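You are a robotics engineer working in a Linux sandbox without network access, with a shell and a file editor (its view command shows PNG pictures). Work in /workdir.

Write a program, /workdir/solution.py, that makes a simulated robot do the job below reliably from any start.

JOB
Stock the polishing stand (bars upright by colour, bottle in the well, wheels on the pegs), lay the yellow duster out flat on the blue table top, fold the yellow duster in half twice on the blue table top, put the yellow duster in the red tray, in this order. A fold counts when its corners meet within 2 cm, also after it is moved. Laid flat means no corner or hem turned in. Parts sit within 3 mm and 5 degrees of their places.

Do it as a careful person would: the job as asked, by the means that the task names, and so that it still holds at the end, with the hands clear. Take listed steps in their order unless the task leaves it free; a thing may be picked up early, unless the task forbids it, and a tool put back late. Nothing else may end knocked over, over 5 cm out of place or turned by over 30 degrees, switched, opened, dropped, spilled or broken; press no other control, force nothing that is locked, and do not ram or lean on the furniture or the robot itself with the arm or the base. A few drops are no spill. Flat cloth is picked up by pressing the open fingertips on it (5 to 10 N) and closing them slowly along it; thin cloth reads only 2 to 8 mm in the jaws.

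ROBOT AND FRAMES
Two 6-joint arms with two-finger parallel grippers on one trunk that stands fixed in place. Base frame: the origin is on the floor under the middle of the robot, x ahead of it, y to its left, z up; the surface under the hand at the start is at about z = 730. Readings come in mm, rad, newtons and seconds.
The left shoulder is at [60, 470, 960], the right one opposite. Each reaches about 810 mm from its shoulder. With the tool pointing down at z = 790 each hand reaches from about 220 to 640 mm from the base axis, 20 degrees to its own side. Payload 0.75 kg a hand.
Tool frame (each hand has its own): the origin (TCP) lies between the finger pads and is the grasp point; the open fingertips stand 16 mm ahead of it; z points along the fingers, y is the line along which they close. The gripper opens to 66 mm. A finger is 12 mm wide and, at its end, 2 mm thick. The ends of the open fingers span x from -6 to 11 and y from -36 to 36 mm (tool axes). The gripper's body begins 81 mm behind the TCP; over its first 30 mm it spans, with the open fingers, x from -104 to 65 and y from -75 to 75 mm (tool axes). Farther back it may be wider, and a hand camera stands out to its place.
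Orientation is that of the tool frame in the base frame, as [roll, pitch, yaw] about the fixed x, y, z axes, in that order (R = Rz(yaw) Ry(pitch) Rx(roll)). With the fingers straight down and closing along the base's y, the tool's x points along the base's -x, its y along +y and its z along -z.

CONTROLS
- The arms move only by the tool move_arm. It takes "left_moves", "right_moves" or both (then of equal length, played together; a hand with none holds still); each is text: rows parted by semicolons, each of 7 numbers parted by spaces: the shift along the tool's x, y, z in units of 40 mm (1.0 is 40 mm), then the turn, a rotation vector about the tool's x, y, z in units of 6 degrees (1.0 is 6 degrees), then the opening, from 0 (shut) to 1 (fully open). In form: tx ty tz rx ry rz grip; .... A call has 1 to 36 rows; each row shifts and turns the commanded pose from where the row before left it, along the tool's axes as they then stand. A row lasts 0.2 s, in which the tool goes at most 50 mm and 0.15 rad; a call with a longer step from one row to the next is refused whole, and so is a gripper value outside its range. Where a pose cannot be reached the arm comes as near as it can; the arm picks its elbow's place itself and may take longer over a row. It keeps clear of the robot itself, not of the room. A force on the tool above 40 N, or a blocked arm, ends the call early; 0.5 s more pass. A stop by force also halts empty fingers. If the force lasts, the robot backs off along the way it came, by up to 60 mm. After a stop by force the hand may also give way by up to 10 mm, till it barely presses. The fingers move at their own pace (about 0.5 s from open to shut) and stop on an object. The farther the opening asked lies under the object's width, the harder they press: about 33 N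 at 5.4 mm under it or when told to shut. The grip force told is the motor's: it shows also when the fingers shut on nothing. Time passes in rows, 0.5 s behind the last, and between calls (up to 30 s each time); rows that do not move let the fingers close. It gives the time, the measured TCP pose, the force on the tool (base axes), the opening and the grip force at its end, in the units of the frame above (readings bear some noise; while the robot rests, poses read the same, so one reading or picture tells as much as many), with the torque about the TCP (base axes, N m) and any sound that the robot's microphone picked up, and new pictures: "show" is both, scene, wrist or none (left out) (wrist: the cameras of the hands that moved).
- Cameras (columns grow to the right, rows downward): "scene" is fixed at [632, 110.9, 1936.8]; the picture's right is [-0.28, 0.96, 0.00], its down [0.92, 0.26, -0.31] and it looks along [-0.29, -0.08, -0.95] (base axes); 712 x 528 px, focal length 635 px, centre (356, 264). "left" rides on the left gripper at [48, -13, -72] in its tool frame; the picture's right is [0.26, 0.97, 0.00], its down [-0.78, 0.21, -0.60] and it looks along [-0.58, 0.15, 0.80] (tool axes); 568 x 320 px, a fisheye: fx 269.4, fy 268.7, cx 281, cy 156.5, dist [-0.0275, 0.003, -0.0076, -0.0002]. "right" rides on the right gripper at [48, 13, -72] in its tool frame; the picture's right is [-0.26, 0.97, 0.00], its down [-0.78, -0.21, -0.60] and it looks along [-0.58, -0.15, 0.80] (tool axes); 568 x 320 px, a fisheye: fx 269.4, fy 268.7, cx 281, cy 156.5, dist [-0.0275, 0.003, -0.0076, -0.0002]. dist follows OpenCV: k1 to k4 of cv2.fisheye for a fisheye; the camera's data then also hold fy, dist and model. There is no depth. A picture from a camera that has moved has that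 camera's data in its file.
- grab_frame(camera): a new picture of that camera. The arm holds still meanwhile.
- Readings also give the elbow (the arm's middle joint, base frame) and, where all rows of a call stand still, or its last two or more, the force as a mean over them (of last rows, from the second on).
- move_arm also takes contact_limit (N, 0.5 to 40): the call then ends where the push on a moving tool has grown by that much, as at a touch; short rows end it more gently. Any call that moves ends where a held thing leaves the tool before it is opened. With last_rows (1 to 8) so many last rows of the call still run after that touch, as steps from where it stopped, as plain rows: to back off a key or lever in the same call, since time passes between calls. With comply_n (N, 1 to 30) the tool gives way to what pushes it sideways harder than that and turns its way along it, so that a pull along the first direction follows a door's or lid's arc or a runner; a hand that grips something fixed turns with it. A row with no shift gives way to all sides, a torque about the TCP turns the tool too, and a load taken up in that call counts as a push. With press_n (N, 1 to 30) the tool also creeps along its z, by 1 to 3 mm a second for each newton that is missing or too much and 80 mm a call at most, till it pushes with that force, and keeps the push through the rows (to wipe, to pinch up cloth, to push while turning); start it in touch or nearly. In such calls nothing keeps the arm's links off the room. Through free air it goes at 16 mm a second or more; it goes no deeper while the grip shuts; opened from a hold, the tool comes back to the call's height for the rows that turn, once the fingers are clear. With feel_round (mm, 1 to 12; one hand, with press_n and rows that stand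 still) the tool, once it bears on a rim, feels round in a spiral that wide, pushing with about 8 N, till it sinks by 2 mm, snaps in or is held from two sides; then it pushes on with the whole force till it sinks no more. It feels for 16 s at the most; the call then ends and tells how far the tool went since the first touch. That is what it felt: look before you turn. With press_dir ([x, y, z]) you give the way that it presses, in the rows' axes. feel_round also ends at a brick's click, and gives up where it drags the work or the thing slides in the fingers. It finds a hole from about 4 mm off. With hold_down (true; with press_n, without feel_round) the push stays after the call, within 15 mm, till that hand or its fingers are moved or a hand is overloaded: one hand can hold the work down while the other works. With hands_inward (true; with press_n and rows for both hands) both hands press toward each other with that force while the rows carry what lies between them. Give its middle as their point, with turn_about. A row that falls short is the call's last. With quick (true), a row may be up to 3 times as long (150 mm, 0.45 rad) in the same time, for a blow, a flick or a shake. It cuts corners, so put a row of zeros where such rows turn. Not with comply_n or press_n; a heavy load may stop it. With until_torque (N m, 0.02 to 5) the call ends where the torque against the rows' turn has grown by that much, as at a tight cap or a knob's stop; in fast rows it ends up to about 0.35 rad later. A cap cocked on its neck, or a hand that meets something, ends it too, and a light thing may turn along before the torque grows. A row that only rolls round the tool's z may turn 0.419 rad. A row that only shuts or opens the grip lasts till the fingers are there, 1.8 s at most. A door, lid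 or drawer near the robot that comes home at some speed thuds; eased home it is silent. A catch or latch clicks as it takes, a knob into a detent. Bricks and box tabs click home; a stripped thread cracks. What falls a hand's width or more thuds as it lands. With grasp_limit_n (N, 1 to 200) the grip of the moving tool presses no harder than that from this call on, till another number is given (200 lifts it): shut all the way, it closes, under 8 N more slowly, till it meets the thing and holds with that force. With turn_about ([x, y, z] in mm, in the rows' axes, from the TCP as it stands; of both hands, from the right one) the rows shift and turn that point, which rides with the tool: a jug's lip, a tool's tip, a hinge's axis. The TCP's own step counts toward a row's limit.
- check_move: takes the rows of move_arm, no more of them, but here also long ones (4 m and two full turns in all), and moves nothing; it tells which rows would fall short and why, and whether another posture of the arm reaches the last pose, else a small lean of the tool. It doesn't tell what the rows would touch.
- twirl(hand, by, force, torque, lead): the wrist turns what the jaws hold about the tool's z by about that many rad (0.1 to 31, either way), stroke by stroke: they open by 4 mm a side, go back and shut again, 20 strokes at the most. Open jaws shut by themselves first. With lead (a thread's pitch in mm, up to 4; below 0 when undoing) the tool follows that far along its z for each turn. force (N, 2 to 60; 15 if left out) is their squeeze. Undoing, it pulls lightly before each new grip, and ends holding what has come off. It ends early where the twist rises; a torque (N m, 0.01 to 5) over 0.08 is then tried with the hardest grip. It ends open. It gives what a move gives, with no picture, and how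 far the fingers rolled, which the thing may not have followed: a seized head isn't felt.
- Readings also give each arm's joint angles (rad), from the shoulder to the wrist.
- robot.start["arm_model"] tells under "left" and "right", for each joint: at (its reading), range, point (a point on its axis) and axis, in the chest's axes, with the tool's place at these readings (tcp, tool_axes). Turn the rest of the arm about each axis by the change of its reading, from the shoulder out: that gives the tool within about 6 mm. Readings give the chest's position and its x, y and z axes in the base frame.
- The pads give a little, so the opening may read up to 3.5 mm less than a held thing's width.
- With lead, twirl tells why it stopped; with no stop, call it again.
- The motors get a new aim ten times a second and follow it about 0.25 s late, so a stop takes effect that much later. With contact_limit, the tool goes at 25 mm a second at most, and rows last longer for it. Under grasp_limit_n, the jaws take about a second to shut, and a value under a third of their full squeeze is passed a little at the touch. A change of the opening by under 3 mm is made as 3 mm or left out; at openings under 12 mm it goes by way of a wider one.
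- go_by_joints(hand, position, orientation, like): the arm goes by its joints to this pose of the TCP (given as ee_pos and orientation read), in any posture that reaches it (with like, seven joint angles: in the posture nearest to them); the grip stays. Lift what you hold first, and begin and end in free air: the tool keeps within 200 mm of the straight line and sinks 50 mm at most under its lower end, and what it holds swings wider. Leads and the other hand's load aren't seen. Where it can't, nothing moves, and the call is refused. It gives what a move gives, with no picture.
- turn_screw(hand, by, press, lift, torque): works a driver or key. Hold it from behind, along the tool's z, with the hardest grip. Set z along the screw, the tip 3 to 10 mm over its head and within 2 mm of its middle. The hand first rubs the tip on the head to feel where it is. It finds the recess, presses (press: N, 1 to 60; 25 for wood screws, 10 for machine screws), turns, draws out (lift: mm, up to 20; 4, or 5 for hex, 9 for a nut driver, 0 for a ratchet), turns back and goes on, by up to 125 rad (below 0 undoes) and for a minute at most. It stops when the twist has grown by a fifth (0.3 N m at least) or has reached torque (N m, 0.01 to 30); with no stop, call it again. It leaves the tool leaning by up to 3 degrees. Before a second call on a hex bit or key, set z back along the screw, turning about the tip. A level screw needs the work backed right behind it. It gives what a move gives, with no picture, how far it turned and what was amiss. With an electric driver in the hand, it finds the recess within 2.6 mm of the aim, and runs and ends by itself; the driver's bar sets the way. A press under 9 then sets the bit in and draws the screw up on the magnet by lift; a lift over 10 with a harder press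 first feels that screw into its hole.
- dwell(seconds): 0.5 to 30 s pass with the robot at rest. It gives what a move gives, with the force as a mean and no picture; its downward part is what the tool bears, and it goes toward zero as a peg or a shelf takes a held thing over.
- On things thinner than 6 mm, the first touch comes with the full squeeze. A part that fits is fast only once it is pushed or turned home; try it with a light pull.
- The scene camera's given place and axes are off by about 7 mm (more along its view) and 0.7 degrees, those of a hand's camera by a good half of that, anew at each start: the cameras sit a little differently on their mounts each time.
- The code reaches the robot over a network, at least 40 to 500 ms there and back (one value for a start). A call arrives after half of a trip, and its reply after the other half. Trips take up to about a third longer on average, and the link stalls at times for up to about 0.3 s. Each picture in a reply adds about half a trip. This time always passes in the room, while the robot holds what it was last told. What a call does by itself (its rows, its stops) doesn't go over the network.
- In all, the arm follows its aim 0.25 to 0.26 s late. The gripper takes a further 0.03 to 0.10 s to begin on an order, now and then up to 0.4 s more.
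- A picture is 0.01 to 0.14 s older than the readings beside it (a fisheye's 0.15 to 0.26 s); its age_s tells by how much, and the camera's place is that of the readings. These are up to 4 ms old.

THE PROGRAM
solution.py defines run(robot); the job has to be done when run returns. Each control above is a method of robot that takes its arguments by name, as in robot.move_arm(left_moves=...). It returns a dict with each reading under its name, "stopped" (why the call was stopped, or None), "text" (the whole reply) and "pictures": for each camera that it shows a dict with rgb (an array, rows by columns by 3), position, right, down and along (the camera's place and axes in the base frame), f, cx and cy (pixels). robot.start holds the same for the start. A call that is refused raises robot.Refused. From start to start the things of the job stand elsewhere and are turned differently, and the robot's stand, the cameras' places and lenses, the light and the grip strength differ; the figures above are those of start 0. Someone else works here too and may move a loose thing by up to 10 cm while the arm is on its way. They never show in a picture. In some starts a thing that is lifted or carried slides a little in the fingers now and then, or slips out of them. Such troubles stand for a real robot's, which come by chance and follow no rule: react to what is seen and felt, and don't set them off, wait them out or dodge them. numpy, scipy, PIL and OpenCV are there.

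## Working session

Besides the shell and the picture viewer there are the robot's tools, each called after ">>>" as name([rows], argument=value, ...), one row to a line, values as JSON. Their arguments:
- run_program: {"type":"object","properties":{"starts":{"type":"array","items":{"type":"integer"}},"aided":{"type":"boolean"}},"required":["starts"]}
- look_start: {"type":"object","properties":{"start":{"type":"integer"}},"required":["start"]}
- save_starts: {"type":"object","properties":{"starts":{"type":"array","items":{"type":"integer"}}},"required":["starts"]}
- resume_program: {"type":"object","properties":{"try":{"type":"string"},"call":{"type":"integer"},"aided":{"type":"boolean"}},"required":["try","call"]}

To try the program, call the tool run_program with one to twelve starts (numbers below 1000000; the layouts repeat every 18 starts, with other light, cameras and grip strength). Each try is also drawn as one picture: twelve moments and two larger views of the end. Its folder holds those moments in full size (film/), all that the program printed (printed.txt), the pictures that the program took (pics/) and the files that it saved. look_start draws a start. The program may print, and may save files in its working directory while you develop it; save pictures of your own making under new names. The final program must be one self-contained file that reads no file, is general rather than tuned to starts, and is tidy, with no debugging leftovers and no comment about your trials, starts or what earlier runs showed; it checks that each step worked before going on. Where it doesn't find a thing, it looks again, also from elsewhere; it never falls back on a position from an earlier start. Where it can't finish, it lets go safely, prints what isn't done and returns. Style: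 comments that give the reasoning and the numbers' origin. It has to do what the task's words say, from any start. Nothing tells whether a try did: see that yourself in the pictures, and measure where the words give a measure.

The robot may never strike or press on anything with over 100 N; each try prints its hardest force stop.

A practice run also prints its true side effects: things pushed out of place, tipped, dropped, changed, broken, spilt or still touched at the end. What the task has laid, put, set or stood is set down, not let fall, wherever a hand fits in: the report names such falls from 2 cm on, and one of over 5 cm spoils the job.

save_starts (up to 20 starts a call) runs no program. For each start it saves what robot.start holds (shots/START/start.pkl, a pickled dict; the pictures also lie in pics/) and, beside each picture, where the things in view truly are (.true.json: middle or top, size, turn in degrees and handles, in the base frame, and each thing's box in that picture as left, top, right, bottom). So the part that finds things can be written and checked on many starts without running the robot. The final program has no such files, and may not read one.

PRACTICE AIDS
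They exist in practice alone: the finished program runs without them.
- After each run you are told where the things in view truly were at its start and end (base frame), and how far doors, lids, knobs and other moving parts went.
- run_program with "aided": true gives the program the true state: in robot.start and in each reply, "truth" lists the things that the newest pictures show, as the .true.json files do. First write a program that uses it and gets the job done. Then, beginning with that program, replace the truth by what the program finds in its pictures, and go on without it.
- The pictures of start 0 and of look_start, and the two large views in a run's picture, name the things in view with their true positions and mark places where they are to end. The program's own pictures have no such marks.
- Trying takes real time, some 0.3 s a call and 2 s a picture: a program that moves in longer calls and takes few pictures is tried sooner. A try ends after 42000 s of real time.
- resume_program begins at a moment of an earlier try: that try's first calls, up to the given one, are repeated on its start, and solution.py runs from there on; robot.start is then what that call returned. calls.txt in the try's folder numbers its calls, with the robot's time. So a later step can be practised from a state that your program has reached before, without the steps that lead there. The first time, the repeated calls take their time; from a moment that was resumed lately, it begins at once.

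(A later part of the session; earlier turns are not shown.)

```bash
cd /workdir && cat src/30_world.py; cat src/00_head.py
```

```text
# ---------------------------------------------------------------- the fixed things and calibration

# The stand in its own frame (middle of the plate, on the table), measured in close pictures of it.
PLATE_HALF, PLATE_TOP, RACK_TOP, PEG_TOP = (62.0, 130.0), 8.0, 26.5, 38.0
STAND_BOX = (-62.0, 62.0, -130.0, 130.0, 0.0, RACK_TOP)
RACK = (11.3, 62.3, -70.5, 130.4)
POCKETS = [(36.7, 28.0 + 60.1 * k) for k in (-1, 0, 1)]
TAG_X, TAG_HALF = (13.7, 21.4), 17.0
WELL, WELL_RADIUS = (35.0, -100.0), 23.0
PEGS = [(-25.0, 85.2 * k) for k in (1, 0, -1)]
BAR_COLOURS = ("blue", "green", "brown")


def stand_edges():
    (x, y), z = PLATE_HALF, PLATE_TOP
    edges = [edge_line((-x, -y, z), (-x, y, z), (1, 0, 0), RED),
             edge_line((-x, -y, z), (10, -y, z), (0, 1, 0), RED),
             edge_line((-x, y, z), (5, y, z), (0, -1, 0), RED),
             edge_box(*RACK, RACK_TOP, RED, 1),
             edge_ring((*WELL, RACK_TOP - 0.6), WELL_RADIUS, RED, 1),
             edge_ring((WELL[0] - 0.2, WELL[1], RACK_TOP - 0.6), 16.8, RED, -1)]
    for px, py in POCKETS:
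        edges.append(edge_box(*TAG_X, py - TAG_HALF, py + TAG_HALF, RACK_TOP, (0.5, 0.2, 0.3), -1, 2.5))
        # The far wall's chamfer is bright, so that edge shows 1.6 mm short of the opening's.
        edges.append(edge_box(px - 12.6, px + 10.7, py - 19.0, py + 19.0, RACK_TOP, GREEN, -1))
    return np.vstack(edges)


def table_edges():
    """The near edge and both ends of the blue top; the far edge lies in the wall's shade."""
    x, y = TABLE_HALF - 0.7             # the rim is a little rounded
    return np.vstack([edge_line((-x, -y, 0), (-x, y, 0), (1, 0, 0), BLUISH, 10),
                      edge_line((-x, -y, 0), (x, -y, 0), (0, 1, 0), BLUE, 10),
                      edge_line((-x, y, 0), (x, y, 0), (0, -1, 0), BLUE, 10)])


def fingertip_edges(width):
    """The outline of both fingertips as the hand camera sees it, in the tool frame."""
    edges = []
    for side in (-1, 1):
        near, far = np.array([8.2, side * width / 2, TIP]), np.array([-1.4, side * width / 2, TIP])
        edges += [edge_line(near, far, (0, -side, 0), LIGHT, 0.8),
                  edge_line(near + (0, side * 0.5, 0), near + (1.4, side * 9.0, -14), (0, 0, 1), LIGHT, 1.2),
                  edge_line(far, far + (-2.1, 0, -14), (0, -side, 0), LIGHT, 1.2)]
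    return np.vstack(edges)


STAND_EDGES, TABLE_EDGES = stand_edges(), table_edges()


def finger_bodies(width):
    """Corner points of two convex bodies that hold the fingers, in the tool frame."""
    return [np.array([(x, side * (width / 2 + y), z) for z, xs, ys in
                      ((TIP, (-2, 9), (0, 2)), (-35, (-11, 16), (0, 36)), (-62, (-16, 24), (0, 46)))
                      for x in xs for y in ys]) for side in (-1, 1)]


def box_points(x0, x1, y0, y1, z0, z1):
    return np.array(list(itertools.product((x0, x1), (y0, y1), (z0, z1))), float)


def arm_bodies(arm):
    """Corner points of convex bodies that hold an arm, in the base frame."""
    elbow, wrist = arm.joints_at(arm.q)
    cube, pose = box_points(-55, 55, -55, 55, -55, 55), arm.pose
    return [np.vstack([cube + arm.shoulder, cube + elbow]), np.vstack([cube + elbow, cube + wrist]),
            pose(box_points(-115, 70, -80, 80, -200, -60)), *(pose(body) for body in finger_bodies(arm.width))]


class World(Mover):
    """The robot with what its cameras have learnt about its own errors and the fixed things.

    The joints' readings are off by a constant angle each, and every camera sits a little off its
    given place. All of these are fitted together to the edges of the stand and of the table.
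    """

    # How far each unknown may be expected to be off: a little over what the robot's description gives.
    SPREAD = {"scene": [6.0, 6.0, 12.0] + [0.7 * DEG] * 3, "stand": [50.0, 50.0, 0.2], "table": [50.0, 50.0, 0.2]}
    for hand in ("left", "right"):
        SPREAD[hand] = [0.7 * DEG] * 3 + [3 * DEG] * 3
        SPREAD[hand + " mount"] = [4.0, 4.0, 6.0] + [0.3 * DEG] * 3

    def __init__(self, robot):
        super().__init__(robot)
        self.errors = {name: np.zeros(len(spread)) for name, spread in self.SPREAD.items()}
        pictures = robot.start["pictures"]
        self.given = {"scene": given_pose(pictures["scene"])}
        for arm in self.arms:
            self.given[arm.name] = arm.read_pose.inv() * given_pose(pictures[arm.name])
        self.sightings, self.references = [], {}
        self.tag_votes = np.zeros((len(POCKETS), len(BAR_COLOURS)))

    def mount(self, arm, errors=None):
        """The hand camera in the tool frame."""
        error = (errors or self.errors)[arm.name + " mount"]
        return self.given[arm.name].moved(error[:3], error[3:])

    def camera_pose(self, arm, read_q, errors):
        if arm is None:
            return self.given["scene"].moved(errors["scene"][:3], errors["scene"][3:])
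        return arm.forward(read_q + errors[arm.name]) * self.mount(arm, errors)

    def thing_pose(self, name, errors=None):
        return on_table(*(self.given[name] + (errors or self.errors)[name]))

    @property
    def stand(self):
        return self.thing_pose("stand")

    @property
    def table(self):
        return self.thing_pose("table")

    def look(self, arm=None):
        """A new picture from an arm's camera, or from the scene camera."""
        name = arm.name if arm else "scene"
        picture = self.robot.grab_frame(camera=name)["pictures"][name]
        read_q = arm.read_q if arm else None
        view = View(picture, self.camera_pose(arm, read_q, self.errors))
        view.arm, view.read_q = arm, read_q
        if arm:
            rows, columns = np.indices(view.clear.shape)
            view.clear = np.hypot(columns - view.lens.centre[0], rows - view.lens.centre[1]) < 265   # the lens's rim
            for body in finger_bodies(arm.width):
                view.cover(arm.pose(body), 3)
        else:
            for body in arm_bodies(self.left) + arm_bodies(self.right):
                view.cover(body, 0)
            view.cover(box_points(-240, PLATFORM_X, -590, 590, PLATFORM_Z - 60, PLATFORM_Z), 0)
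        if name not in self.references:
            self.references[name] = view.table_chroma(self.over_table(view.spots(), -10))
        view.reference = self.references[name]
        return view

    def over_table(self, points, margin=0.0):
        """Which points lie over the blue top, widened by `margin`; till that is found, right ahead."""
        if "table" not in self.given:
            return (np.abs(points[..., :2] - (450, 100)) < (200, 400)).all(-1)
        return (np.abs(self.table.inv()(points)[..., :2]) < TABLE_HALF + margin).all(-1)

    def seen_from(self, view, thing, errors=None):
        """The camera's pose in a thing's frame."""
        errors = errors or self.errors
        if thing == "fingers":
            return self.mount(view.arm, errors)
        return self.thing_pose(thing, errors).inv() * self.camera_pose(view.arm, view.read_q, errors)

    def adjust(self, scale=0.6):
        """Fit all errors to all sightings."""
        names = list(self.SPREAD)
        spread = np.concatenate([self.SPREAD[name] for name in names])
        cuts = np.cumsum([len(self.SPREAD[name]) for name in names])[:-1]

        def residuals(x):
            errors = dict(zip(names, np.split(x, cuts)))
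            # Neighbouring samples share their errors, so each counts for less than its own 0.3 px.
            return np.concatenate([x / spread] + [
                softened(matches.misses(self.seen_from(matches.view, thing, errors)), scale) * 0.7
                for thing, matches in self.sightings])

        x = least_squares(residuals, np.concatenate([self.errors[name] for name in names]),
                          x_scale=spread, max_nfev=12).x
        self.errors = dict(zip(names, np.split(x, cuts)))
        for arm in self.arms:
            arm.offset = self.errors[arm.name]

    def sight_stand(self, view, search):
        """Match the stand's edges, from a camera whose direction may be `search` off. True if found."""
        guess = self.seen_from(view, "stand")
        steps = np.arange(-search, search + 1e-6, 0.8 * DEG) if search else [0.0]
        rolls = (-3 * DEG, 0.0, 3 * DEG) if search else [0.0]
        trials = [guess * Pose(R=rot(turn)) for turn in itertools.product(steps, steps, rolls)]
        trials.sort(key=lambda pose: -edge_score(view, pose, STAND_EDGES[::2]))
        fits = []
        for trial in trials[:4]:
            x, hits, sought = fit_edges(view, STAND_EDGES, lambda x: trial.moved(x[:3], x[3:]),
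                                        [10.0] * 3 + [0.05] * 3, (6, 4, 3, 2))
            fits.append((hits, sought, trial.moved(x[:3], x[3:])))
        hits, sought, pose = max(fits, key=lambda fit: fit[0])
        note("stand seen", view.arm.name, hits, sought)
        if hits < max(50, 0.5 * sought):
            return False
        self.sightings.append(("stand", Matches(view, pose, STAND_EDGES, 2)))
        for k, (_, y) in enumerate(POCKETS):
            pixels = view.project([(np.mean(TAG_X), y + dy, RACK_TOP) for dy in range(-12, 13, 4)], pose)
            columns, rows = np.rint(pixels[view.shows(pixels)]).astype(int).T
            self.tag_votes[k] += [view.painted(colour)[rows, columns].sum() for colour in BAR_COLOURS]
        return True

    def sight_fingers(self, views):
        """Match the fingertips' outline, which ties the camera's mount to the jaws.

        In the mean of several pictures the dark fingers stay sharp and all else blurs to grey.
        """
        arm = views[0].arm
        mean = View(dict(views[0].picture, rgb=np.mean([view.rgb for view in views], 0)), views[0].pose)
        mean.arm = arm
        edges, guess = fingertip_edges(arm.width), self.given[arm.name]
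        trials = [guess.moved(shift) for shift in itertools.product(range(-10, 11), range(-8, 9), range(-12, 13, 4))]
        trial = max(trials, key=lambda pose: edge_score(mean, pose, edges[::2]))
        x, hits, sought = fit_edges(mean, edges, trial.moved, [3.0] * 3, (6, 4, 3, 2))
        note("fingers seen", arm.name, hits, sought, trial.moved(x).p - guess.p)
        if hits > 0.5 * sought:
            self.sightings += 2 * [("fingers", Matches(mean, trial.moved(x), edges, 2))]

    def sight_table(self, view, reach):
        matches = Matches(view, self.seen_from(view, "table"), TABLE_EDGES, reach)
        self.sightings.append(("table", matches))

    def park(self, *arms):
        """Beside the shoulders the hands hide nothing of the table from above."""
        paths = {}
        for arm in arms or self.arms:
            outward = np.sign(arm.shoulder[1])
            goal = Pose(arm.shoulder + (215, outward * 170, 10), hand_turn(outward * 20 * DEG))
            if norm(arm.pose.p - goal.p) > 40:
                paths[arm] = arm.swing(goal)
        if paths:
            self.play(paths)

    def find_table_and_stand(self, view):
        """First places of both in the scene camera's picture. True if they are found."""
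        def best_of(edges, trials, blur):
            return max(trials, key=lambda t: edge_score(view, on_table(*t).inv() * view.pose, edges, blur))

        blue = blobs((norm(view.chroma - view.reference) < 0.09) & view.clear, 5000)
        if not blue:
            return False
        spots = view.lift(mask_pixels(grown(blue[0], -2)), 0)[:, :2]
        middle = np.percentile(spots, (1, 99), axis=0).mean(0)
        trials = itertools.product(middle[0] + np.arange(-60, 61, 10), middle[1] + np.arange(-100, 101, 10),
                                   np.arange(-8, 9, 2) * DEG)
        self.given["table"] = np.array(best_of(TABLE_EDGES[::2], trials, 3.0))

        grey = blobs(grown(grown(view.painted("grey") & self.over_table(view.spots(), -15), -2), 2), 1500)
        if not grey:
            return False
        middle = np.median(view.lift(mask_pixels(grey[0]), 12), 0)
        trials = itertools.product(middle[0] + np.arange(-18, 19, 6), middle[1] + np.arange(-18, 19, 6),
                                   np.arange(-180, 180, 4) * DEG)
        self.given["stand"] = np.array(best_of(STAND_EDGES[::3], trials, 2.0))
        for reach in (6, 4, 2, 2):
            self.sightings = [("stand", Matches(view, self.seen_from(view, "stand"), STAND_EDGES, reach))]
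            self.sight_table(view, 2 * reach)
            self.adjust(reach / 4)
        matches = self.sightings[0][1]
        note("scene stand", matches.hits(self.seen_from(view, "stand")), matches.sought, self.stand.p, self.table.p)
        return matches.hits(self.seen_from(view, "stand")) > 0.45 * matches.sought

    def viewpoint(self, arm, target, yaw, lean, lowest=150.0):
        """The nearest pose in reach whose camera has `target` in the free part of its picture."""
        R = hand_turn(yaw, lean)
        sight = R @ unit(np.array([-0.4, -0.08 * np.sign(self.given[arm.name].p[1]), 0.92]))
        for distance in range(150, 560, 20):
            pose = Pose(target - distance * sight - R @ self.given[arm.name].p, R)
            if (pose.p[2] > TABLE_Z + lowest and arm.room(pose) > 0.03 and pose.p[0] > PLATFORM_X + 60
                    and pose.p[0] < self.table.p[0] + TABLE_HALF[0] - 150):
                return pose
        return None

    def calibrate(self):
        self.park()
        if not any(self.find_table_and_stand(self.look()) for _ in range(3)):
            raise Failed("the stand and the table were not found")
        # Views of the stand that differ in heading and lean separate the joints' errors;
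        # views along the table's edges carry the fit into the rest of the left arm's work space.
        plans = {self.right: [(0, 0), (50, 10), (-45, 0), (80, 25), (10, -20), (25, 30)],
                 self.left: [(-55, 20), (-85, 30), (-30, 35), (-110, 20), (-65, 40)]}
        for arm, turns in plans.items():
            views, seen = [], 0
            for yaw, lean in turns:
                pose = self.viewpoint(arm, self.stand.p, yaw * DEG, lean * DEG)
                if pose is None or seen == 4:
                    continue
                self.play({arm: arm.swing(pose)})
                views.append(self.look(arm))
                if self.sight_stand(views[-1], 2.4 * DEG if seen else 8.8 * DEG):
                    seen += 1
                    self.adjust()
            if not seen:
                raise Failed("the %s hand's camera did not find the stand" % arm.name)
            for spot, yaw in (((-170, -50), -130), ((-150, 330), 70)) if arm is self.left else (((-170, -250), 120),):
                pose = self.viewpoint(arm, self.table((*spot, 0)), yaw * DEG, 0.0)
                if pose is not None:
                    self.play({arm: arm.swing(pose)})
                    views.append(self.look(arm))
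            self.park(arm)
            self.sight_fingers(views)
            earlier = list(self.sightings)
            for reach in (8, 4, 2):
                self.sightings = list(earlier)
                for view in views:
                    self.sight_table(view, reach)
                self.adjust(max(0.6, reach / 4))


def note(*words):
    pass


cloth_truth = checkpoint = spy_corner = note
"""Stock the polishing stand, spread the duster, fold it twice and put it in the tray.

Lengths are mm, angles rad, poses in the base frame unless a name says otherwise.
"""
import copy
import itertools

import cv2
import numpy as np
from scipy.ndimage import gaussian_filter1d, map_coordinates
from scipy.optimize import least_squares
from scipy.spatial.transform import Rotation

TABLE_Z = 730.0
TABLE_HALF = np.array([240.0, 500.0])
PLATFORM_X, PLATFORM_Z = 182.0, 836.0   # front edge and top of the slab that carries the arms
TIP = 16.0                              # the fingertips stand this far ahead of the TCP
FULL_OPEN = 66.0
UP = np.array([0.0, 0.0, 1.0])
DOWN = np.diag([-1.0, 1.0, -1.0])       # fingers down, closing along y, hand camera on the robot's side
DEG = np.pi / 180


class Failed(Exception):
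    """A step could not be done."""


def rot_z(angle):
    c, s = np.cos(angle), np.sin(angle)
    return np.array([[c, -s, 0.0], [s, c, 0.0], [0.0, 0.0, 1.0]])


def rot_y(angle):
    c, s = np.cos(angle), np.sin(angle)
    return np.array([[c, 0.0, s], [0.0, 1.0, 0.0], [-s, 0.0, c]])


def rot(vector):
    return cv2.Rodrigues(np.asarray(vector, float))[0]


def rotvec(matrix):
    return Rotation.from_matrix(matrix).as_rotvec()


def wrap(angle, period=2 * np.pi):
    return (angle + period / 2) % period - period / 2


def unit(vector):
    return vector / (np.linalg.norm(vector, axis=-1, keepdims=True) + 1e-12)


def norm(vector):
    return np.linalg.norm(vector, axis=-1)


def at(xy, height):
    """The point that lies `height` over the table at xy."""
    return np.array([xy[0], xy[1], TABLE_Z + height])


def hand_turn(yaw, lean=0.0):
    """Tool axes with the jaws level: `lean` swings the fingers from straight down toward heading `yaw`."""
    return rot_z(yaw) @ rot_y(-lean) @ DOWN


class Pose:
    """A rigid placement; `a * b` chains two, `a(points)` carries points into the outer frame."""

    def __init__(self, p=(0.0, 0.0, 0.0), R=np.eye(3)):
        self.p, self.R = np.array(p, float), np.array(R, float)

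    def __mul__(self, other):
        return Pose(self(other.p), self.R @ other.R)

    def __call__(self, points):
        return np.asarray(points, float) @ self.R.T + self.p

    def inv(self):
        return Pose(-self.R.T @ self.p, self.R.T)

    def moved(self, shift, turn=(0.0, 0.0, 0.0)):
        """Shifted, and turned about its own origin, along the outer axes."""
        return Pose(self.p + shift, rot(turn) @ self.R)

    def raised(self, height):
        return Pose(self.p + height * UP, self.R)

    def backed(self, distance):
        """Drawn back along its own z."""
        return Pose(self.p - distance * self.R[:, 2], self.R)

    def toward(self, other, part):
        return self.moved(part * (other.p - self.p), part * rotvec(other.R @ self.R.T))

    @property
    def yaw(self):
        return np.arctan2(self.R[1, 0], self.R[0, 0])


def on_table(x, y, yaw=0.0):
    return Pose((x, y, TABLE_Z), rot_z(yaw))
```

```bash
cd /workdir && ls -la --time-style=full-iso runs/089_start32/pics | tail -5; ls -la --time-style=full-iso runs/089_start32 | head -12;  ls -la --time-style=full-iso runs/039_start14/pics | tail -4; ls -la --time-style=full-iso runs/039_start14 | grep -v ' v[01]' | tail -22; for s in 18 19 20 21 22 24 25 26 28 30 32 35; do echo $s $(head -1 runs/089_start$s/out.txt | cut -c1-20) $(tail -1 runs/089_start$s/out.txt | cut -c1-30) $(stat -c %y runs/089_start$s/solution.py runs/089_start$s/out.txt runs/089_start$s/film.png | cut -c12-19); done
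```

```text
-rw-r--r-- 1 agent agent 480328 1970-01-01 00:00:00.000000000 +0000 255_scene.png
-rw-r--r-- 1 agent agent    196 1970-01-01 00:00:00.000000000 +0000 260_scene.json
-rw-r--r-- 1 agent agent 475213 1970-01-01 00:00:00.000000000 +0000 260_scene.png
-rw-r--r-- 1 agent agent    195 1970-01-01 00:00:00.000000000 +0000 267_scene.json
-rw-r--r-- 1 agent agent 479995 1970-01-01 00:00:00.000000000 +0000 267_scene.png
total 43372
drwxr-xr-x   4 agent agent    4096 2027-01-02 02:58:02.358026672 +0000 .
drwxr-xr-x 151 agent agent    4096 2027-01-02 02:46:38.321997821 +0000 ..
-rw-r--r--   1 agent agent    4980 1970-01-01 00:00:00.000000000 +0000 calls.txt
-rw-r--r--   1 agent agent   16270 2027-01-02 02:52:43.270013214 +0000 ck216.pkl
-rw-r--r--   1 agent agent   16280 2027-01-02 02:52:44.304659993 +0000 ck217.pkl
-rw-r--r--   1 agent agent   16338 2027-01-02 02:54:12.857069451 +0000 ck229.pkl
drwxr-xr-x   2 agent agent    4096 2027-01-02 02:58:02.270026669 +0000 film
-rw-r--r--   1 agent agent 1265675 1970-01-01 00:00:00.000000000 +0000 film.png
-rw-r--r--   1 agent agent    7454 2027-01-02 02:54:53.193319082 +0000 out.txt
drwxr-xr-x   2 agent agent    4096 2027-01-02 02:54:53.142880446 +0000 pics
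-rw-r--r--   1 agent agent       0 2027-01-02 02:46:07.816380103 +0000 printed.txt
-rw-r--r-- 1 agent agent    196 1970-01-01 00:00:00.000000000 +0000 243_scene.json
-rw-r--r-- 1 agent agent 437359 1970-01-01 00:00:00.000000000 +0000 243_scene.png
-rw-r--r-- 1 agent agent    196 1970-01-01 00:00:00.000000000 +0000 248_scene.json
-rw-r--r-- 1 agent agent 436291 1970-01-01 00:00:00.000000000 +0000 248_scene.png
total 38108
drwxr-xr-x   4 agent agent    4096 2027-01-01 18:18:33.024712002 +0000 .
drwxr-xr-x 151 agent agent    4096 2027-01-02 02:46:38.321997821 +0000 ..
-rw-r--r--   1 agent agent    4510 1970-01-01 00:00:00.000000000 +0000 calls.txt
-rw-r--r--   1 agent agent   20134 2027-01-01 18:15:38.664895252 +0000 ck204.pkl
-rw-r--r--   1 agent agent   20134 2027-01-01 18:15:39.980704703 +0000 ck205.pkl
drwxr-xr-x   2 agent agent    4096 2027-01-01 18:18:32.232711968 +0000 film
-rw-r--r--   1 agent agent 1158655 1970-01-01 00:00:00.000000000 +0000 film.png
-rw-r--r--   1 agent agent    6340 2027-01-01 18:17:18.290673750 +0000 out.txt
drwxr-xr-x   2 agent agent    4096 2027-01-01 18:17:57.702313680 +0000 pics
-rw-r--r--   1 agent agent       0 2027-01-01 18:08:35.908686817 +0000 printed.txt
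-rw-r--r--   1 agent agent  119644 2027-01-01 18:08:35.577629827 +0000 solution.py
-rw-r--r--   1 agent agent  571695 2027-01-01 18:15:36.029934358 +0000 v203.pkl
-rw-r--r--   1 agent agent 1178553 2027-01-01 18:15:39.612704688 +0000 v205.pkl
-rw-r--r--   1 agent agent 1178643 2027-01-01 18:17:18.290673750 +0000 v212.pkl
-rw-r--r--   1 agent agent 1178553 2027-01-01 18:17:57.758622620 +0000 v217.pkl
18 [2 4s 5w] scene stan [503 1116s 1926w] PEEK [391.4 02:46:08 03:18:15 00:00:00
19 [2 5s 8w] scene stan [429 1053s 1910w] PEEK [311.3 02:46:35 03:18:26 00:00:00
20 [2 4s 7w] scene stan [453 1153s 1868w] PEEK [333.3 02:46:09 03:17:19 00:00:00
21 [2 5s 11w] scene sta 02:46:35 03:10:51 00:00:00
22 [2 4s 6w] scene stan [402 911s 1761w] PEEK [395.8 3 02:46:05 03:15:27 00:00:00
24 [2 5s 6w] scene stan [414 1104s 1960w] PEEK [334. 02:46:09 03:18:51 00:00:00
25 [2 4s 10w] scene sta [421 1028s 2053w] PEEK [279.4 02:46:38 03:20:52 00:00:00
26 [2 4s 10w] scene sta 02:46:36 03:28:16 00:00:00
28 [2 4s 7w] scene stan 02:46:33 03:31:51 00:00:00
30 [2 4s 6w] scene stan 02:46:09 03:26:14 00:00:00
32 [2 4s 5w] scene stan [236 395s 525w] sheet CLOTH [[ 02:46:07 02:54:53 00:00:00
35 [2 5s 10w] scene sta [566 1294s 2518w] PEEK [400.5 02:46:38 03:28:37 00:00:00
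```

View /workdir/runs/089_start32/film.png

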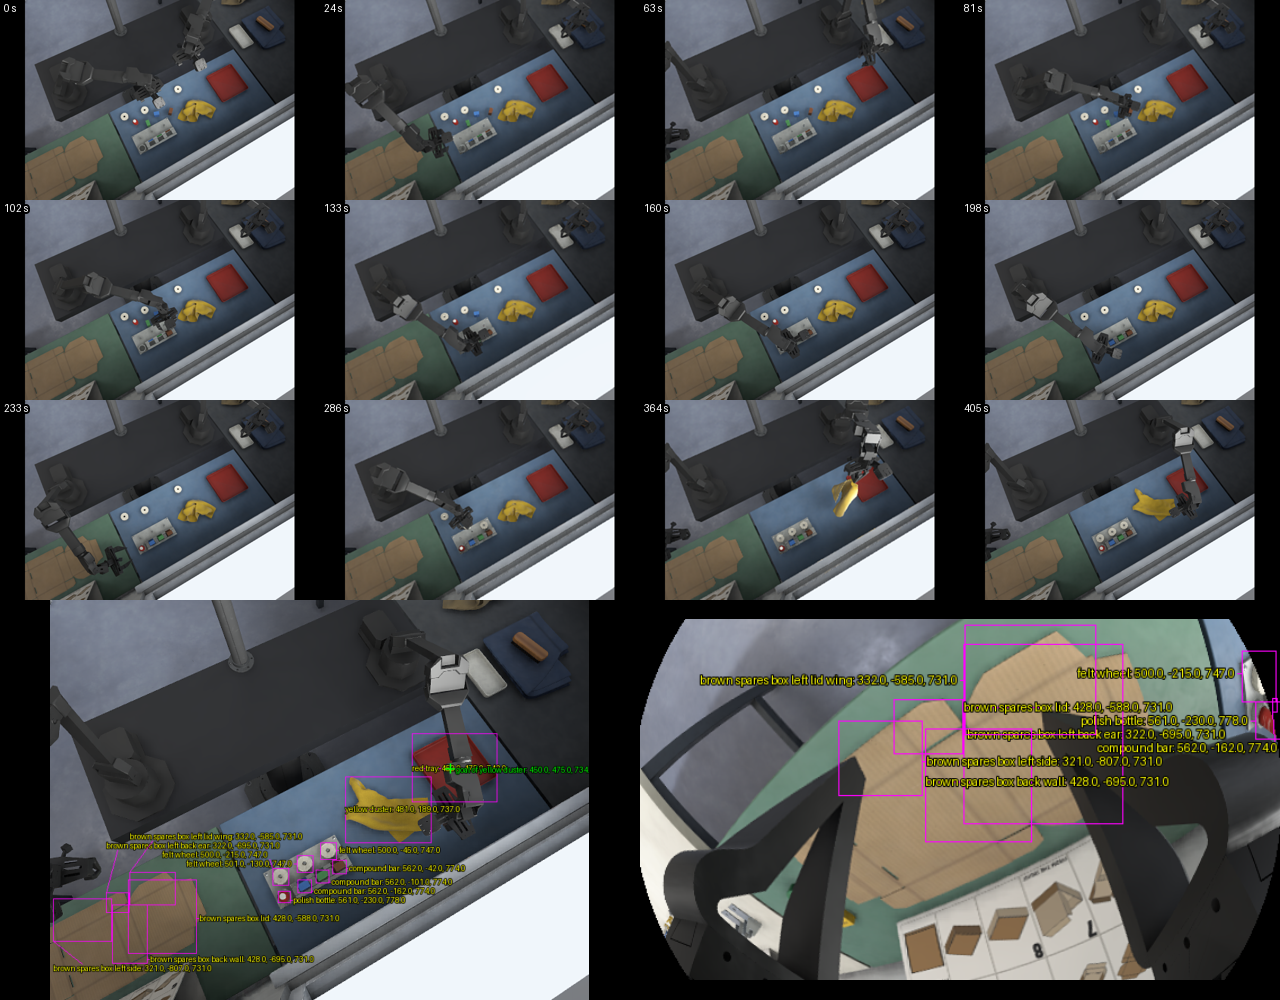

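```bash
cd /workdir && cat dev/resume.txt | wc -l; cat dev/main_k4.py; cat dev/queue.txt; cat dev/sv.py; cat dev/raw.py; cat dev/fk.sh; ls runs | grep -E 'start(14|32)$'; for r in $(ls runs | grep -E 'start(14|32)$'); do echo $r $(tail -1 runs/$r/calls.txt); done
```

```text
22
def rel(w, tag):
    w.release(); cloth = w.duster(); t = true(w, 'yellow duster')[0]; c = np.array(t['own_corners']) - (0, 0, 730)
    note('=', tag, c.astype(int).tolist(), 'top', t['top_z'] - 730, {'%d%d' % (i, j): round(norm(c[i] - c[j])) for i in range(4) for j in range(i) if norm(c[i] - c[j]) < 120}, np.round(cloth.frame()[2]))
    checkpoint(w); return cloth
def relay(w, cloth):
    hem = max((h for h in cloth.hems() if h.whole), key=lambda h: h.inward[0]); w.lay_back(hem, w.hem_grip(cloth, hem, True)); c = rel(w, 'L'); note(c.flat(), c.shortfalls()); return c
def f1(w, c): w.fold_across(c); return rel(w, 'f1')
def f2(w, c): w.fold_along(c); return rel(w, 'f2')
def cb(w, c, **k): w.comb_packet(c, **k); return rel(w, 'cb')
def views(w, cloth):
    m, ahead, size = cloth.frame(); spot = m - size[0] / 2 * ahead * 0.6 + END_SIDE * (size[1] / 2 - 52) * left_of(ahead)
    peek(w, w.left if END_SIDE > 0 else w.right, spot, -60 * END_SIDE, 10, 75); w.park()
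def ir(w, cloth, *places, **k):
    m, ahead, size = cloth.frame(); way = END_SIDE * left_of(ahead); end, way = cloth.end(way, size[0], m, 60); ahead = -END_SIDE * left_of(way)
    for aside, back, lead in places: w.unroll(end + aside * ahead - back * way, way, lead, 10.0)
    return rel(w, 'ir')
def all3(w, c):
    c = f2(w, c); c = ir(w, c, (25, 85, 15), (-45, 75, 15)); c = ir(w, c, (-62, 58, 0)); views(w, c); return c
def both(w, c):
    c = f1(w, c); return all3(w, c)
def tr(w, c): w.into_tray(c); c = rel(w, 'tray'); peek(w, w.left, c.middle, 0, 10, 100); w.park(); return c
def all2(w, c):
    c = f2(w, c); views(w, c); c = cb(w, c); views(w, c); return c
def G(**k): globals().update(k)
def run(robot):
    w = restore(Folder, robot, resumed(robot))
    try:
        job = queued(); cloth = w.duster(); cloth_truth(w, 'start')
        exec(job, globals(), dict(w=w, c=cloth))
    except Exception:
        note(traceback.format_exc())

"""python3 dev/sv.py cols res run:num,num|all|tag=a,b ... : top-view crops (scene), true corners marked; tags come from out.txt"""
import sys,re,os; sys.path.insert(0,'/workdir/dev')
from off import *
def topview(v,res=1.2,h=2,marks=True):
    tx,ty=v.d['given']['table'][:2]
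    xs=np.arange(190,620,res); ys=np.arange(ty-210,ty+250,res)+float(os.environ.get("DY",0))
    P=np.stack([*np.meshgrid(xs,ys,indexing='ij'),np.full((len(xs),len(ys)),730.+h)],-1)
    px=v.project(P).astype(np.float32)
    im=cv2.remap(v.rgb.astype(np.uint8),px[...,0],px[...,1],cv2.INTER_CUBIC)
    if marks:
        for t in v.truth or []:
            if t['name']=='yellow duster':
                for k,c in enumerate(t['own_corners']):
                    q=v.lift(v.project(np.array(c)),h); u=(int((q[1]-ys[0])/res),int((q[0]-xs[0])/res))
                    cv2.circle(im,u,2,(255,0,255),-1); cv2.putText(im,'%d:%d'%(k,c[2]-730),(u[0]+4,u[1]-3),0,.35,(255,0,255),1)
    return im
if __name__=='__main__':
    ims=[];labels=[]
    for a in sys.argv[3:]:
        run,nums=a.split(':')
        for d in sorted(glob.glob('/workdir/runs/%s'%run) or glob.glob('/workdir/runs/%s*'%run)):
            if nums.startswith('tag='):
                ns=[int(l[1:].split()[0]) for l in open(d+'/out.txt') if re.search(r'\] (%s)\S* CLOTH'%nums[4:].replace(',','|'),l)]
                have=[int(f[-7:-4]) for f in glob.glob(d+'/v*.pkl')]
                fs=[d+'/v%03d.pkl'%max(h for h in have if h<=n) for n in ns]
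            else: fs=sorted(glob.glob(d+'/v*.pkl')) if nums=='all' else [d+'/v%03d.pkl'%int(n) for n in nums.split(',')]
            for f in fs:
                v=load(f); labels.append(d.split('start')[-1]+' '+f[-7:-4]); res=float(sys.argv[2])
                ims.append(topview(v,res) if v.name=='scene' else cv2.resize(img(v),None,fx=460/res/568,fy=460/res/568,interpolation=cv2.INTER_AREA))
    show(ims,int(sys.argv[1]),1,labels)
"""python3 dev/raw.py cols scale run:nums : raw pictures (scene cropped round the cloth)"""
import sys; sys.path.insert(0,'/workdir/dev')
from off import *
ims=[];labels=[]
for a in sys.argv[3:]:
    run,nums=a.split(':'); d=glob.glob('/workdir/runs/%s*'%run)[0]
    fs=sorted(glob.glob(d+'/v*.pkl')) if nums=='all' else [d+'/v%03d.pkl'%int(n) for n in nums.split(',')]
    for f in fs:
        v=load(f); labels.append(run+' '+f[-7:-4]); im=img(v)
        for t in v.truth or []:
            if t['name']=='yellow duster':
                for k,c in enumerate(t['own_corners']):
                    u=v.project(np.array(c)); dots(im,u,r=2); cv2.putText(im,str(k),(int(u[0])+4,int(u[1])-3),0,.4,(255,0,255),1)
        if v.name=='scene':
            tx,ty=v.d['given']['table'][:2]; u=v.project(np.array([380,ty,800.])).astype(int)
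            x0=int(np.clip(u[0]-190,0,712-380)); y0=int(np.clip(u[1]-107,0,528-214)); im=cv2.resize(im[y0:y0+214,x0:x0+380],(568,320),interpolation=cv2.INTER_CUBIC)
        ims.append(im)
show(ims,int(sys.argv[1]),float(sys.argv[2]),labels)
#!/bin/sh
for r in "$@"; do for d in /workdir/runs/$r*; do echo == ${d##*/}; grep -v "CHECKPOINT\|RECT\|File\|\^\|~\|pressed\|spot\|resumed\|\] start" $d/out.txt | sed -E 's/^\[([0-9]+) [^]]*\]/\1/; s/ +/ /g; s/, /,/g; s/CLOTH //; s/sides \[[^]]*\]//; s/open .*//; s/m,a,s=c.frame.*w.park\(\);//' | tr -d "'" | cut -c1-150; done; done
012_start14
039_start14
089_start32
012_start14 197 337.0 s grab_frame
039_start14 217 402.9 s grab_frame
089_start32 239 404.9 s move_arm
```

```bash
cd /workdir && ls runs | grep '^039'; cat dev/off.py; cd dev && timeout 60 python3 -c "
from off import *
import time
v=load('/workdir/runs/039_start14/v217.pkl'); t=time.time(); c=cloth_in(v); print(c.area, time.time()-t, len(c.corners()), len(c.hems()))
"; grep -n "def duster" -A12 ../runs/039_start14/solution.py; grep -n "def spread" -A25 ../runs/039_start14/solution.py
```

```text
039_start0
039_start1
039_start10
039_start12
039_start14
039_start16
039_start17
039_start2
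039_start3
039_start4
039_start7
039_start8
from lib import *
import lib,pickle,glob,sys
sys.path.insert(0,'/workdir')
from mont import mont
np.set_printoptions(suppress=True,precision=1,linewidth=220)
def load(f):
    d=pickle.load(open(f,'rb'));L=d['lens']
    pic=dict(rgb=d['rgb'],f=L['focal'][0],fy=L['focal'][1],cx=L['centre'][0],cy=L['centre'][1],dist=L['dist'])
    v=View(pic,Pose(d['p'],d['R']));v.clear=np.unpackbits(d['clear'])[:v.clear.size].reshape(v.clear.shape)>0;v.reference=d['ref'];v.d=d;v.name=d['name'];v.truth=d['truth']
    v.hands={k:Pose(p,R) for k,(p,R,w) in d['hands'].items()}
    return v
def img(v,s=1): return cv2.resize(v.rgb.astype(np.uint8),None,fx=s,fy=s,interpolation=cv2.INTER_CUBIC)
def dots(im,px,s=1,c=(255,0,255),r=1):
    for u in np.atleast_2d(px):
        if abs(u).max()<5000: cv2.circle(im,tuple(((u+.5)*s-.5).round().astype(int).tolist()),r,c,-1)
    return im
def show(ims,cols=2,s=1,labels=None,out='/workdir/v/a.png'): mont(ims,cols,s,out,labels)
37432.84847033373 0.01230001449584961 5 4
1921:    def duster(self, height=2.0):
1922-        """The duster's outline in a new picture from above."""
1923-        for _ in range(3):
1924-            view = self.look()
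1925-            cloth = cloth_in(view, height)
1926-            if cloth:
1927-                self.find_tray(view)
1928-                return cloth
1929-        raise Lost
1930-
1931-    def within_reach(self, middle, apart, toe):
1932-        """Whether both hands, side by side, can hold the duster so far apart about this point."""
1933-        columns, body = self.obstacles(), hand_points(8)
1337:        def spread(mm, degrees):
1338-            return mm, 0.7, mm, 0.7 * DEG, degrees * DEG, 0.7 * DEG
1339-
1340-        starts = [held] + [Pose((x, 0, z), rot_y(turn * DEG)) * held
1341-                           for x, z, turn in ((0, 5, 0), (0, 10, 0), (5, 3, 0), (-5, 3, 0), (0, 2, 10), (0, 2, -10))]
1342-        near = grown(view.silhouette(hand(held(SHAPES[part.kind]))), 50)
1343-        for blob, _ in itertools.islice(patches(view, part.colour, near), 0 if part.kind == "wheel" else 1):
1344-            starts.insert(1, hand.inv() * Outline(view, blob).fit(COLOURED[part.kind], slid(held), spread(8, 10)))
1345-        best = None, 0.4
1346-        for start in starts:
1347-            pose, share = sharpened(view, part.kind, slid(start), spread(3, 2), (7, 4, 2, 2))
1348-            if share > best[1] + 0.05:
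1349-                best = hand.inv() * pose, share
1350-            if best[1] > 0.7:
1351-                break
1352-        note("held", best[1], best[0] and (best[0].p - held.p, rotvec(best[0].R @ held.R.T) / DEG))
1353-        return best[0]
1354-
1355-    def stand_shift(self, view, hidden):
1356-        """What carries the stand from its calibrated place to where this picture has it."""
1357-        for body in [hidden] + [part.points for part in self.seated + self.loose]:
1358-            view.cover(body, 4)
1359-        guess = self.seen_from(view, "stand")
1360-        x, hits, sought = fit_edges(view, STAND_EDGES, lambda x: guess.moved(x[:3], x[3:]),
1361-                                    [2.0] * 3 + [0.3 * DEG] * 3, (6, 4, 2, 2))
1362-        note("stand shift", hits, sought, x[:3], x[3:] / DEG)
--
2106:    def spread(self, rounds=40):
2107-        """Lay the duster out flat. Returns its outline.
2108-
2109-        Trailed, it shows a corner with a stretch of its hems. Held there and at a point of one hem, it hangs
2110-        with that corner's other hem free, and so that shows whole when it is laid. By that it is laid out.
2111-        """
2112-        done = ""
2113-        for _ in range(rounds):
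2114-            try:
2115-                cloth = self.duster()
2116-                cloth_truth(self, "SPREAD?")
2117-                note("RECT", cloth.frame()[2], cloth.shortfalls(), cloth.area ** .5, [(round(float(k.doubt), 1), round(float(k.chance), 1)) for k in cloth.corners() if k.doubt < 4.5],
2118-                     [(round(h.length), h.whole) for h in cloth.hems()])
2119-                checkpoint(self)
2120-                if cloth.flat():
2121-                    return cloth
2122-                letter, move = self.next_move(cloth, done)
2123-                done += letter
2124-                note("DOING", done)
2125-                move()
2126-            except Lost:
2127-                done += "!"
2128-                note("LOST", done, [l.split(", in ")[1] for l in traceback.format_exc().split("\n") if ", in " in l][1:])
2129-            self.release()
2130-        raise Failed("the duster is not laid out flat")
2131-
```

```bash
cd /workdir && for s in 18 19 20 21 22 24 25 35; do echo "=== $s"; awk '/FLAT/{f=1} f{print} /SPREAD\?/{last=$0} /FLAT/{print last}' runs/089_start$s/out.txt | grep -v "CHECKPOINT\|RECT\|File\|\^\|~\|pressed\|PEEK\|unroll\|FLAT" | sed -E 's/^\[([0-9]+) [^]]*\]/\1/; s/ +/ /g; s/, /,/g; s/CLOTH //; s/sides \[[^]]*\]//; s/open .*//' | tr -d "'" | cut -c1-170 | awk '/= s1/{print; exit} {print}'; done
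```

```text
=== 18
413 SPREAD? [[275,215,1],[561,233,6],[579,-57,1],[293,-70,1]]  top 16.00 
418 pinched left [ 1.3 -0.9 2. ] [-1.2 2.1 8.6] 2.70
423 pinched right [1.6 2.9 3.4] [-1.1 -3.3 7.9] 2.90
424 pinched [[286,210,1],[548,224,5],[554,-65,1],[298,-66,1]]  top 16.00 
424 tabs [34.6 43.4]
426 up [[440,213,129],[299,209,3],[295,-81,1],[431,-69,120]]  top 146.00 
426 end [293.5 66. ] -1.96
428 laid [[328,213,13],[298,211,3],[298,-83,2],[328,-61,3]]  top 24.00 
428 tips [334.1 196.2 745.2] [337.9 -58.7 744.1] [332.4 64.6]
433 = f1 [[320,211,14],[298,210,3],[297,-82,1],[309,-70,3]] top 23.00 {10: 25,32: 17} [149. 296.]
446 = s1 [[322,212,9],[305,210,2],[303,-79,1],[308,-68,3]] top 15.00 {10: 18,32: 12} [149. 294.]
=== 19
339 SPREAD? [[555,181,5],[556,-114,6],[273,-120,6],[262,165,5]]  top 11.00 
344 pinched left [ 1.9 -2.5 1.2] [ 0.7 0.9 10.2] 4.00
349 pinched right [3. 1.4 2.1] [-1.2 -2.1 9.7] 2.30
350 pinched [[539,180,5],[546,-115,6],[292,-123,12],[277,151,14]]  top 14.00 
350 tabs [30.3 36. ]
352 up [[259,178,2],[281,-114,1],[442,-130,145],[444,145,143]]  top 145.00 
352 end [266.4 27.4] 1.69
354 laid [[257,179,2],[285,-113,1],[305,-123,24],[292,150,30]]  top 30.00 
354 tips [294.4 159.5 747.6] [ 307.9 -101.3 744. ] [299.6 28.4]
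359 = f1 [[257,179,2],[285,-113,1],[292,-126,17],[275,150,16]] top 17.00 {21: 22,30: 37} [143. 302.]
372 = s1 [[263,179,5],[262,-112,1],[299,-125,12],[279,149,7]] top 15.00 {21: 41,30: 34} [160. 300.]
=== 20
365 SPREAD? [[559,-32,4],[272,-18,4],[279,272,1],[562,260,17]]  top 17.00 
370 pinched right [5.7 4.5 3.8] [-0.3 -3.9 9.3] 2.90
375 pinched left [ 3.3 -1.1 1.7] [-0.8 0.2 11.1] 2.60
376 pinched [[554,-8,4],[290,-12,3],[297,270,2],[520,282,17]]  top 17.00 
376 tabs [58.7 28.7]
378 up [[309,-2,1],[440,-19,122],[440,263,130],[287,288,1]]  top 138.00 
378 end [276.1 134.8] 4.38
380 laid [[281,-9,1],[318,-4,12],[332,280,17],[275,290,1]]  top 29.00 
380 tips [329.6 266.1 747.1] [315.4 7.3 743.2] [319.7 138.1]
385 = f1 [[281,-8,1],[307,-2,3],[322,287,5],[275,290,1]] top 28.00 {10: 27,32: 47} [149. 297.]
397 = s1 [[275,-9,1],[300,-1,3],[314,284,5],[278,283,1]] top 21.00 {10: 26,32: 36} [149. 294.]
=== 21
325 SPREAD? [[572,369,1],[288,366,1],[290,82,1],[571,75,4]]  top 15.00 
330 pinched left [ 0.8 -1.4 2.1] [-1.3 1.4 10.8] 5.60
335 pinched right [2.1 6.1 5.3] [-2.8 -4.8 8.7] 2.30
336 pinched [[561,373,1],[299,357,2],[298,86,0],[560,78,4]]  top 21.00 
336 tabs [29.6 39.9]
338 up [[281,351,5],[446,358,136],[443,85,109],[306,59,7]]  top 151.00 
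338 end [286.4 205.3] 6.25
340 laid [[278,350,4],[311,336,13],[357,69,2],[306,54,4]]  top 27.00 
340 tips [308.9 332.4 743. ] [342.9 80.4 739.5] [321. 209.1]
345 = f1 [[278,349,4],[289,337,4],[347,67,5],[303,54,6]] top 22.00 {10: 16,32: 46} [146. 297.]
357 = s1 [[283,339,4],[294,321,4],[349,62,6],[305,51,8]] top 18.00 {10: 21,32: 45} [147. 293.]
=== 22
312 SPREAD? [[278,227,2],[551,249,12],[588,-37,9],[303,-60,13]]  top 15.00 
317 pinched left [ 2.4 -2.5 1.2] [-1. -0.4 8.7] 4.90
322 pinched right [ 0.5 3.3 -0.7] [-0.7 -1.8 9.5] 1.80
323 pinched [[297,226,1],[548,244,12],[575,-47,8],[316,-41,29]]  top 29.00 
323 tabs [34.7 31.3]
325 up [[444,263,132],[286,255,1],[287,-36,1],[445,-13,164]]  top 164.00 
325 end [289.6 110. ] 1.10
327 laid [[319,250,17],[291,255,1],[281,-37,1],[320,-19,41]]  top 41.00 
327 tips [322.5 237.4 747.8] [323.1 -17.8 741.9] [322.6 110.6]
332 = f1 [[305,254,7],[290,255,1],[281,-37,1],[297,-35,20]] top 20.00 {10: 16,32: 25} [147. 294.]
345 = s1 [[296,252,10],[298,256,1],[288,-36,5],[301,-33,17]] top 17.00 {10: 10,32: 18} [147. 293.]
=== 24
324 SPREAD? [[554,-15,4],[542,276,6],[253,269,1],[263,-18,1]]  top 12.00 
329 pinched left [ 0.8 -0.8 1.1] [ 1.6 -1.5 9.2] 3.00
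334 pinched right [ 5.1 4.3 -0.6] [0.5 2.9 8.8] 3.00
335 pinched [[532,-24,4],[529,268,5],[268,268,1],[280,-8,16]]  top 20.00 
335 tabs [27.3 39.8]
337 up [[284,-47,8],[256,238,14],[438,268,131],[432,-13,150]]  top 157.00 
337 end [273.9 96. ] 5.48
339 laid [[276,-50,7],[263,238,12],[280,235,18],[321,-36,30]]  top 36.00 
339 tips [291. 220.3 747.7] [329.1 -31.7 744.2] [307.3 99.2]
344 = f1 [[275,-50,6],[263,242,5],[263,236,5],[287,-51,8]] top 18.00 {21: 6,30: 12} [146. 297.]
356 = s1 [[283,-55,5],[269,234,6],[259,227,1],[290,-59,7]] top 15.00 {21: 13,30: 8} [148. 293.]
=== 25
331 SPREAD? [[568,-65,2],[289,-67,1],[276,215,20],[555,230,1]]  top 20.00 
336 pinched left [ 1.1 -1.9 1.4] [ 1. -0.8 9.9] 2.10
341 pinched right [2.2 3.4 3.2] [0.7 0. 9.1] 8.70
342 pinched [[537,-82,3],[302,-64,1],[287,211,26],[544,214,1]]  top 26.00 
342 tabs [34.6 58.6]
344 up [[290,-111,7],[434,-69,131],[441,203,151],[267,178,20]]  top 151.00 
344 end [268.1 35.4] 6.50
346 laid [[284,-114,6],[346,-98,16],[290,172,39],[275,177,19]]  top 39.00 
346 tips [289.4 167.9 744.9] [345.9 -87.7 744.9] [314.5 40.7]
351 = f1 [[285,-114,7],[323,-105,8],[261,170,21],[269,179,11]] top 26.00 {10: 39,32: 16} [147. 293.]
364 = s1 [[288,-112,8],[314,-104,6],[263,168,14],[275,179,6]] top 25.00 {10: 27,32: 18} [148. 289.]
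=== 35
478 SPREAD? [[558,390,4],[276,367,3],[297,77,7],[581,98,4]]  top 12.00 
483 pinched left [ 2.8 -0.3 0.4] [-1.8 1.3 9.4] 3.10
488 pinched right [2.2 5.1 2.2] [ 0.2 -1.8 8.1] 4.90
489 pinched [[548,394,4],[287,365,0],[302,94,0],[564,101,3]]  top 14.00 
489 tabs [37. 37.1]
491 up [[285,364,7],[432,350,126],[435,77,121],[290,74,11]]  top 147.00 
491 end [289.3 221.1] 0.99
493 laid [[286,364,7],[321,352,6],[324,77,3],[291,73,10]]  top 28.00 
493 tips [329.9 352. 745. ] [332.4 90.9 739.9] [326.3 221.8]
498 = f1 [[285,363,8],[315,348,2],[305,79,9],[290,74,11]] top 25.00 {10: 34,32: 16} [148. 296.]
510 = s1 [[291,357,8],[325,347,4],[304,80,13],[299,68,6]] top 25.00 {10: 36,32: 15} [148. 294.]
```

```bash
cd /workdir && cat > dev/tv.py <<'EOF'
"""python3 dev/tv.py cols res x0,x1 half_y run:nums ... : top views centred on the cloth, true corners marked"""
import sys,re,os; sys.path.insert(0,'/workdir/dev')
from off import *
def topview(v,res,hx,hy,h=2,centre=None):
    t=[t for t in v.truth or [] if t['name']=='yellow duster']
    c=np.array(t[0]['own_corners']) if t else None
    m=cloth_in(v).frame()[0] if centre is None else centre
    xs=np.arange(-hx,hx,res)+m[0]; ys=np.arange(-hy,hy,res)+m[1]
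    P=np.stack([*np.meshgrid(xs,ys,indexing='ij'),np.full((len(xs),len(ys)),730.+h)],-1)
    px=v.project(P).astype(np.float32)
    im=cv2.remap(v.rgb.astype(np.uint8),px[...,0],px[...,1],cv2.INTER_CUBIC)
    if t and not os.environ.get('NOMARK'):
        for k,p in enumerate(c):
            q=v.lift(v.project(np.array(p)),h); u=(int((q[1]-ys[0])/res),int((q[0]-xs[0])/res))
            cv2.circle(im,u,2,(255,0,255),-1); cv2.putText(im,'%d:%d'%(k,p[2]-730),(u[0]+4,u[1]-3),0,.35,(255,0,255),1)
    return im
if __name__=='__main__':
    ims=[];labels=[]; res=float(sys.argv[2]); hx,hy=map(float,sys.argv[3].split(','))
    for a in sys.argv[4:]:
        run,nums=a.split(':')
        for d in sorted(glob.glob('/workdir/runs/%s'%run) or glob.glob('/workdir/runs/%s*'%run)):
            have=[int(f.split('/v')[-1][:-4]) for f in glob.glob(d+'/v*.pkl')]
            if nums.startswith('tag='):
                ns=[int(l[1:].split()[0]) for l in open(d+'/out.txt') if re.search(r'\] (= )?(%s)\b'%nums[4:].replace(',','|'),l)]
                ns=sorted(set(max(h for h in have if h<=n) for n in ns))
            else: ns=sorted(have) if nums=='all' else [int(n) for n in nums.split(',')]
            for n in ns:
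                v=load(d+'/v%03d.pkl'%n)
                if v.name!='scene': continue
                labels.append(d.split('start')[-1]+' %d'%n); ims.append(topview(v,res,hx,hy))
    show(ims,int(sys.argv[1]),1,labels)
EOF
python3 dev/tv.py 6 1.4 180,180 089_start18:tag=FLAT,up,f1 089_start19:tag=FLAT,up,f1 089_start20:tag=FLAT,up,f1 089_start21:tag=FLAT,up,f1 2>&1 | tail -3; cp v/a.png v/b.png; python3 dev/tv.py 4 1.0 180,180 089_start{18,19,20,21,22,24,25,35}:tag=FLAT
```

```text
(no output)
```

View /workdir/v/a.png

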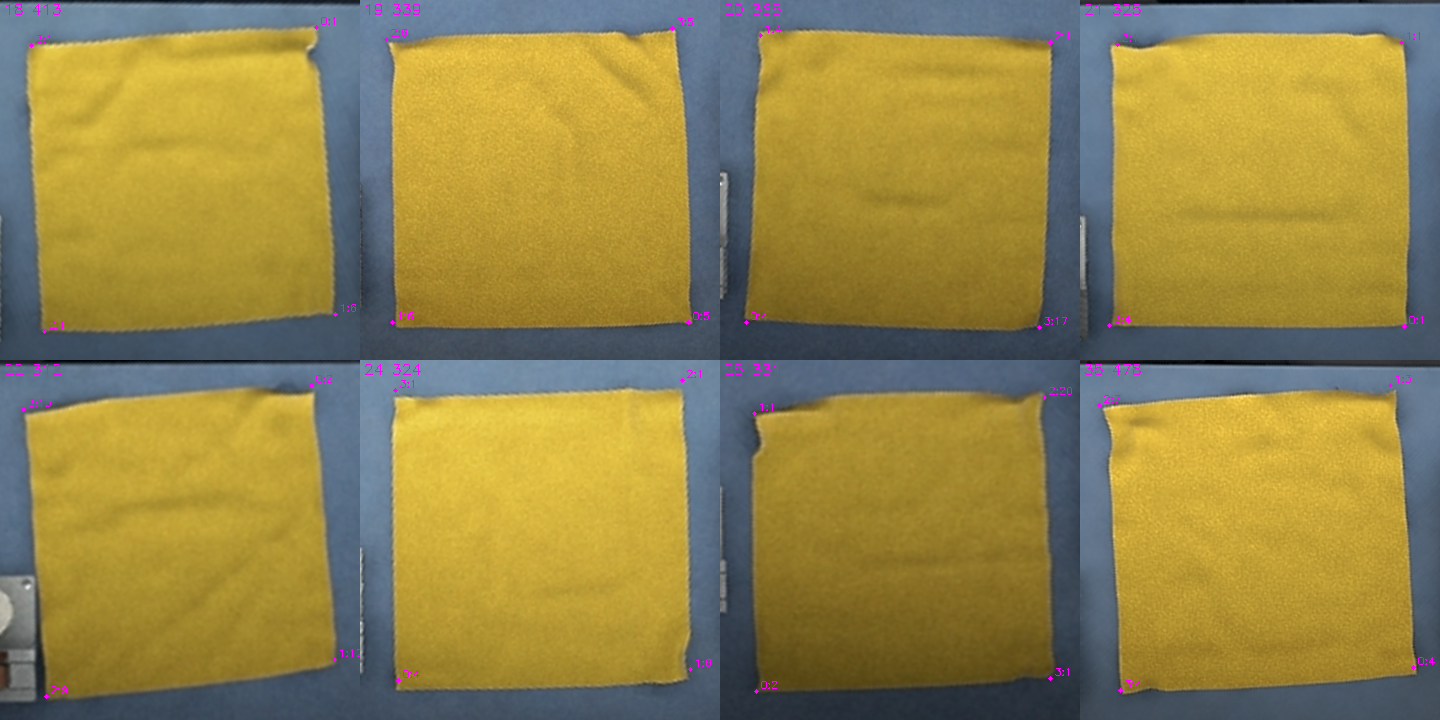

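```bash
cd /workdir && python3 dev/tv.py 4 1.0 110,180 089_start{18,19,20,21,22,24,25,35}:tag=up,f1,s1 && python3 - <<'EOF'
import subprocess,re
args=[]
for s in (18,19,20,21,22,24,25,35):
    L=open('/workdir/runs/089_start%d/out.txt'%s).read().split('\n')
    n=lambda pat:[int(l[1:].split()[0]) for l in L if re.search(pat,l)][0]
    args.append('089_start%d:%d,%d,%d,%d'%(s,n(r'\] tabs'),n(r'\] up'),n(r'= f1'),n(r'= s1')))
subprocess.run(['python3','dev/tv.py','4','1.1','120,185']+args,cwd='/workdir')
EOF
```

```text
(no output)
```

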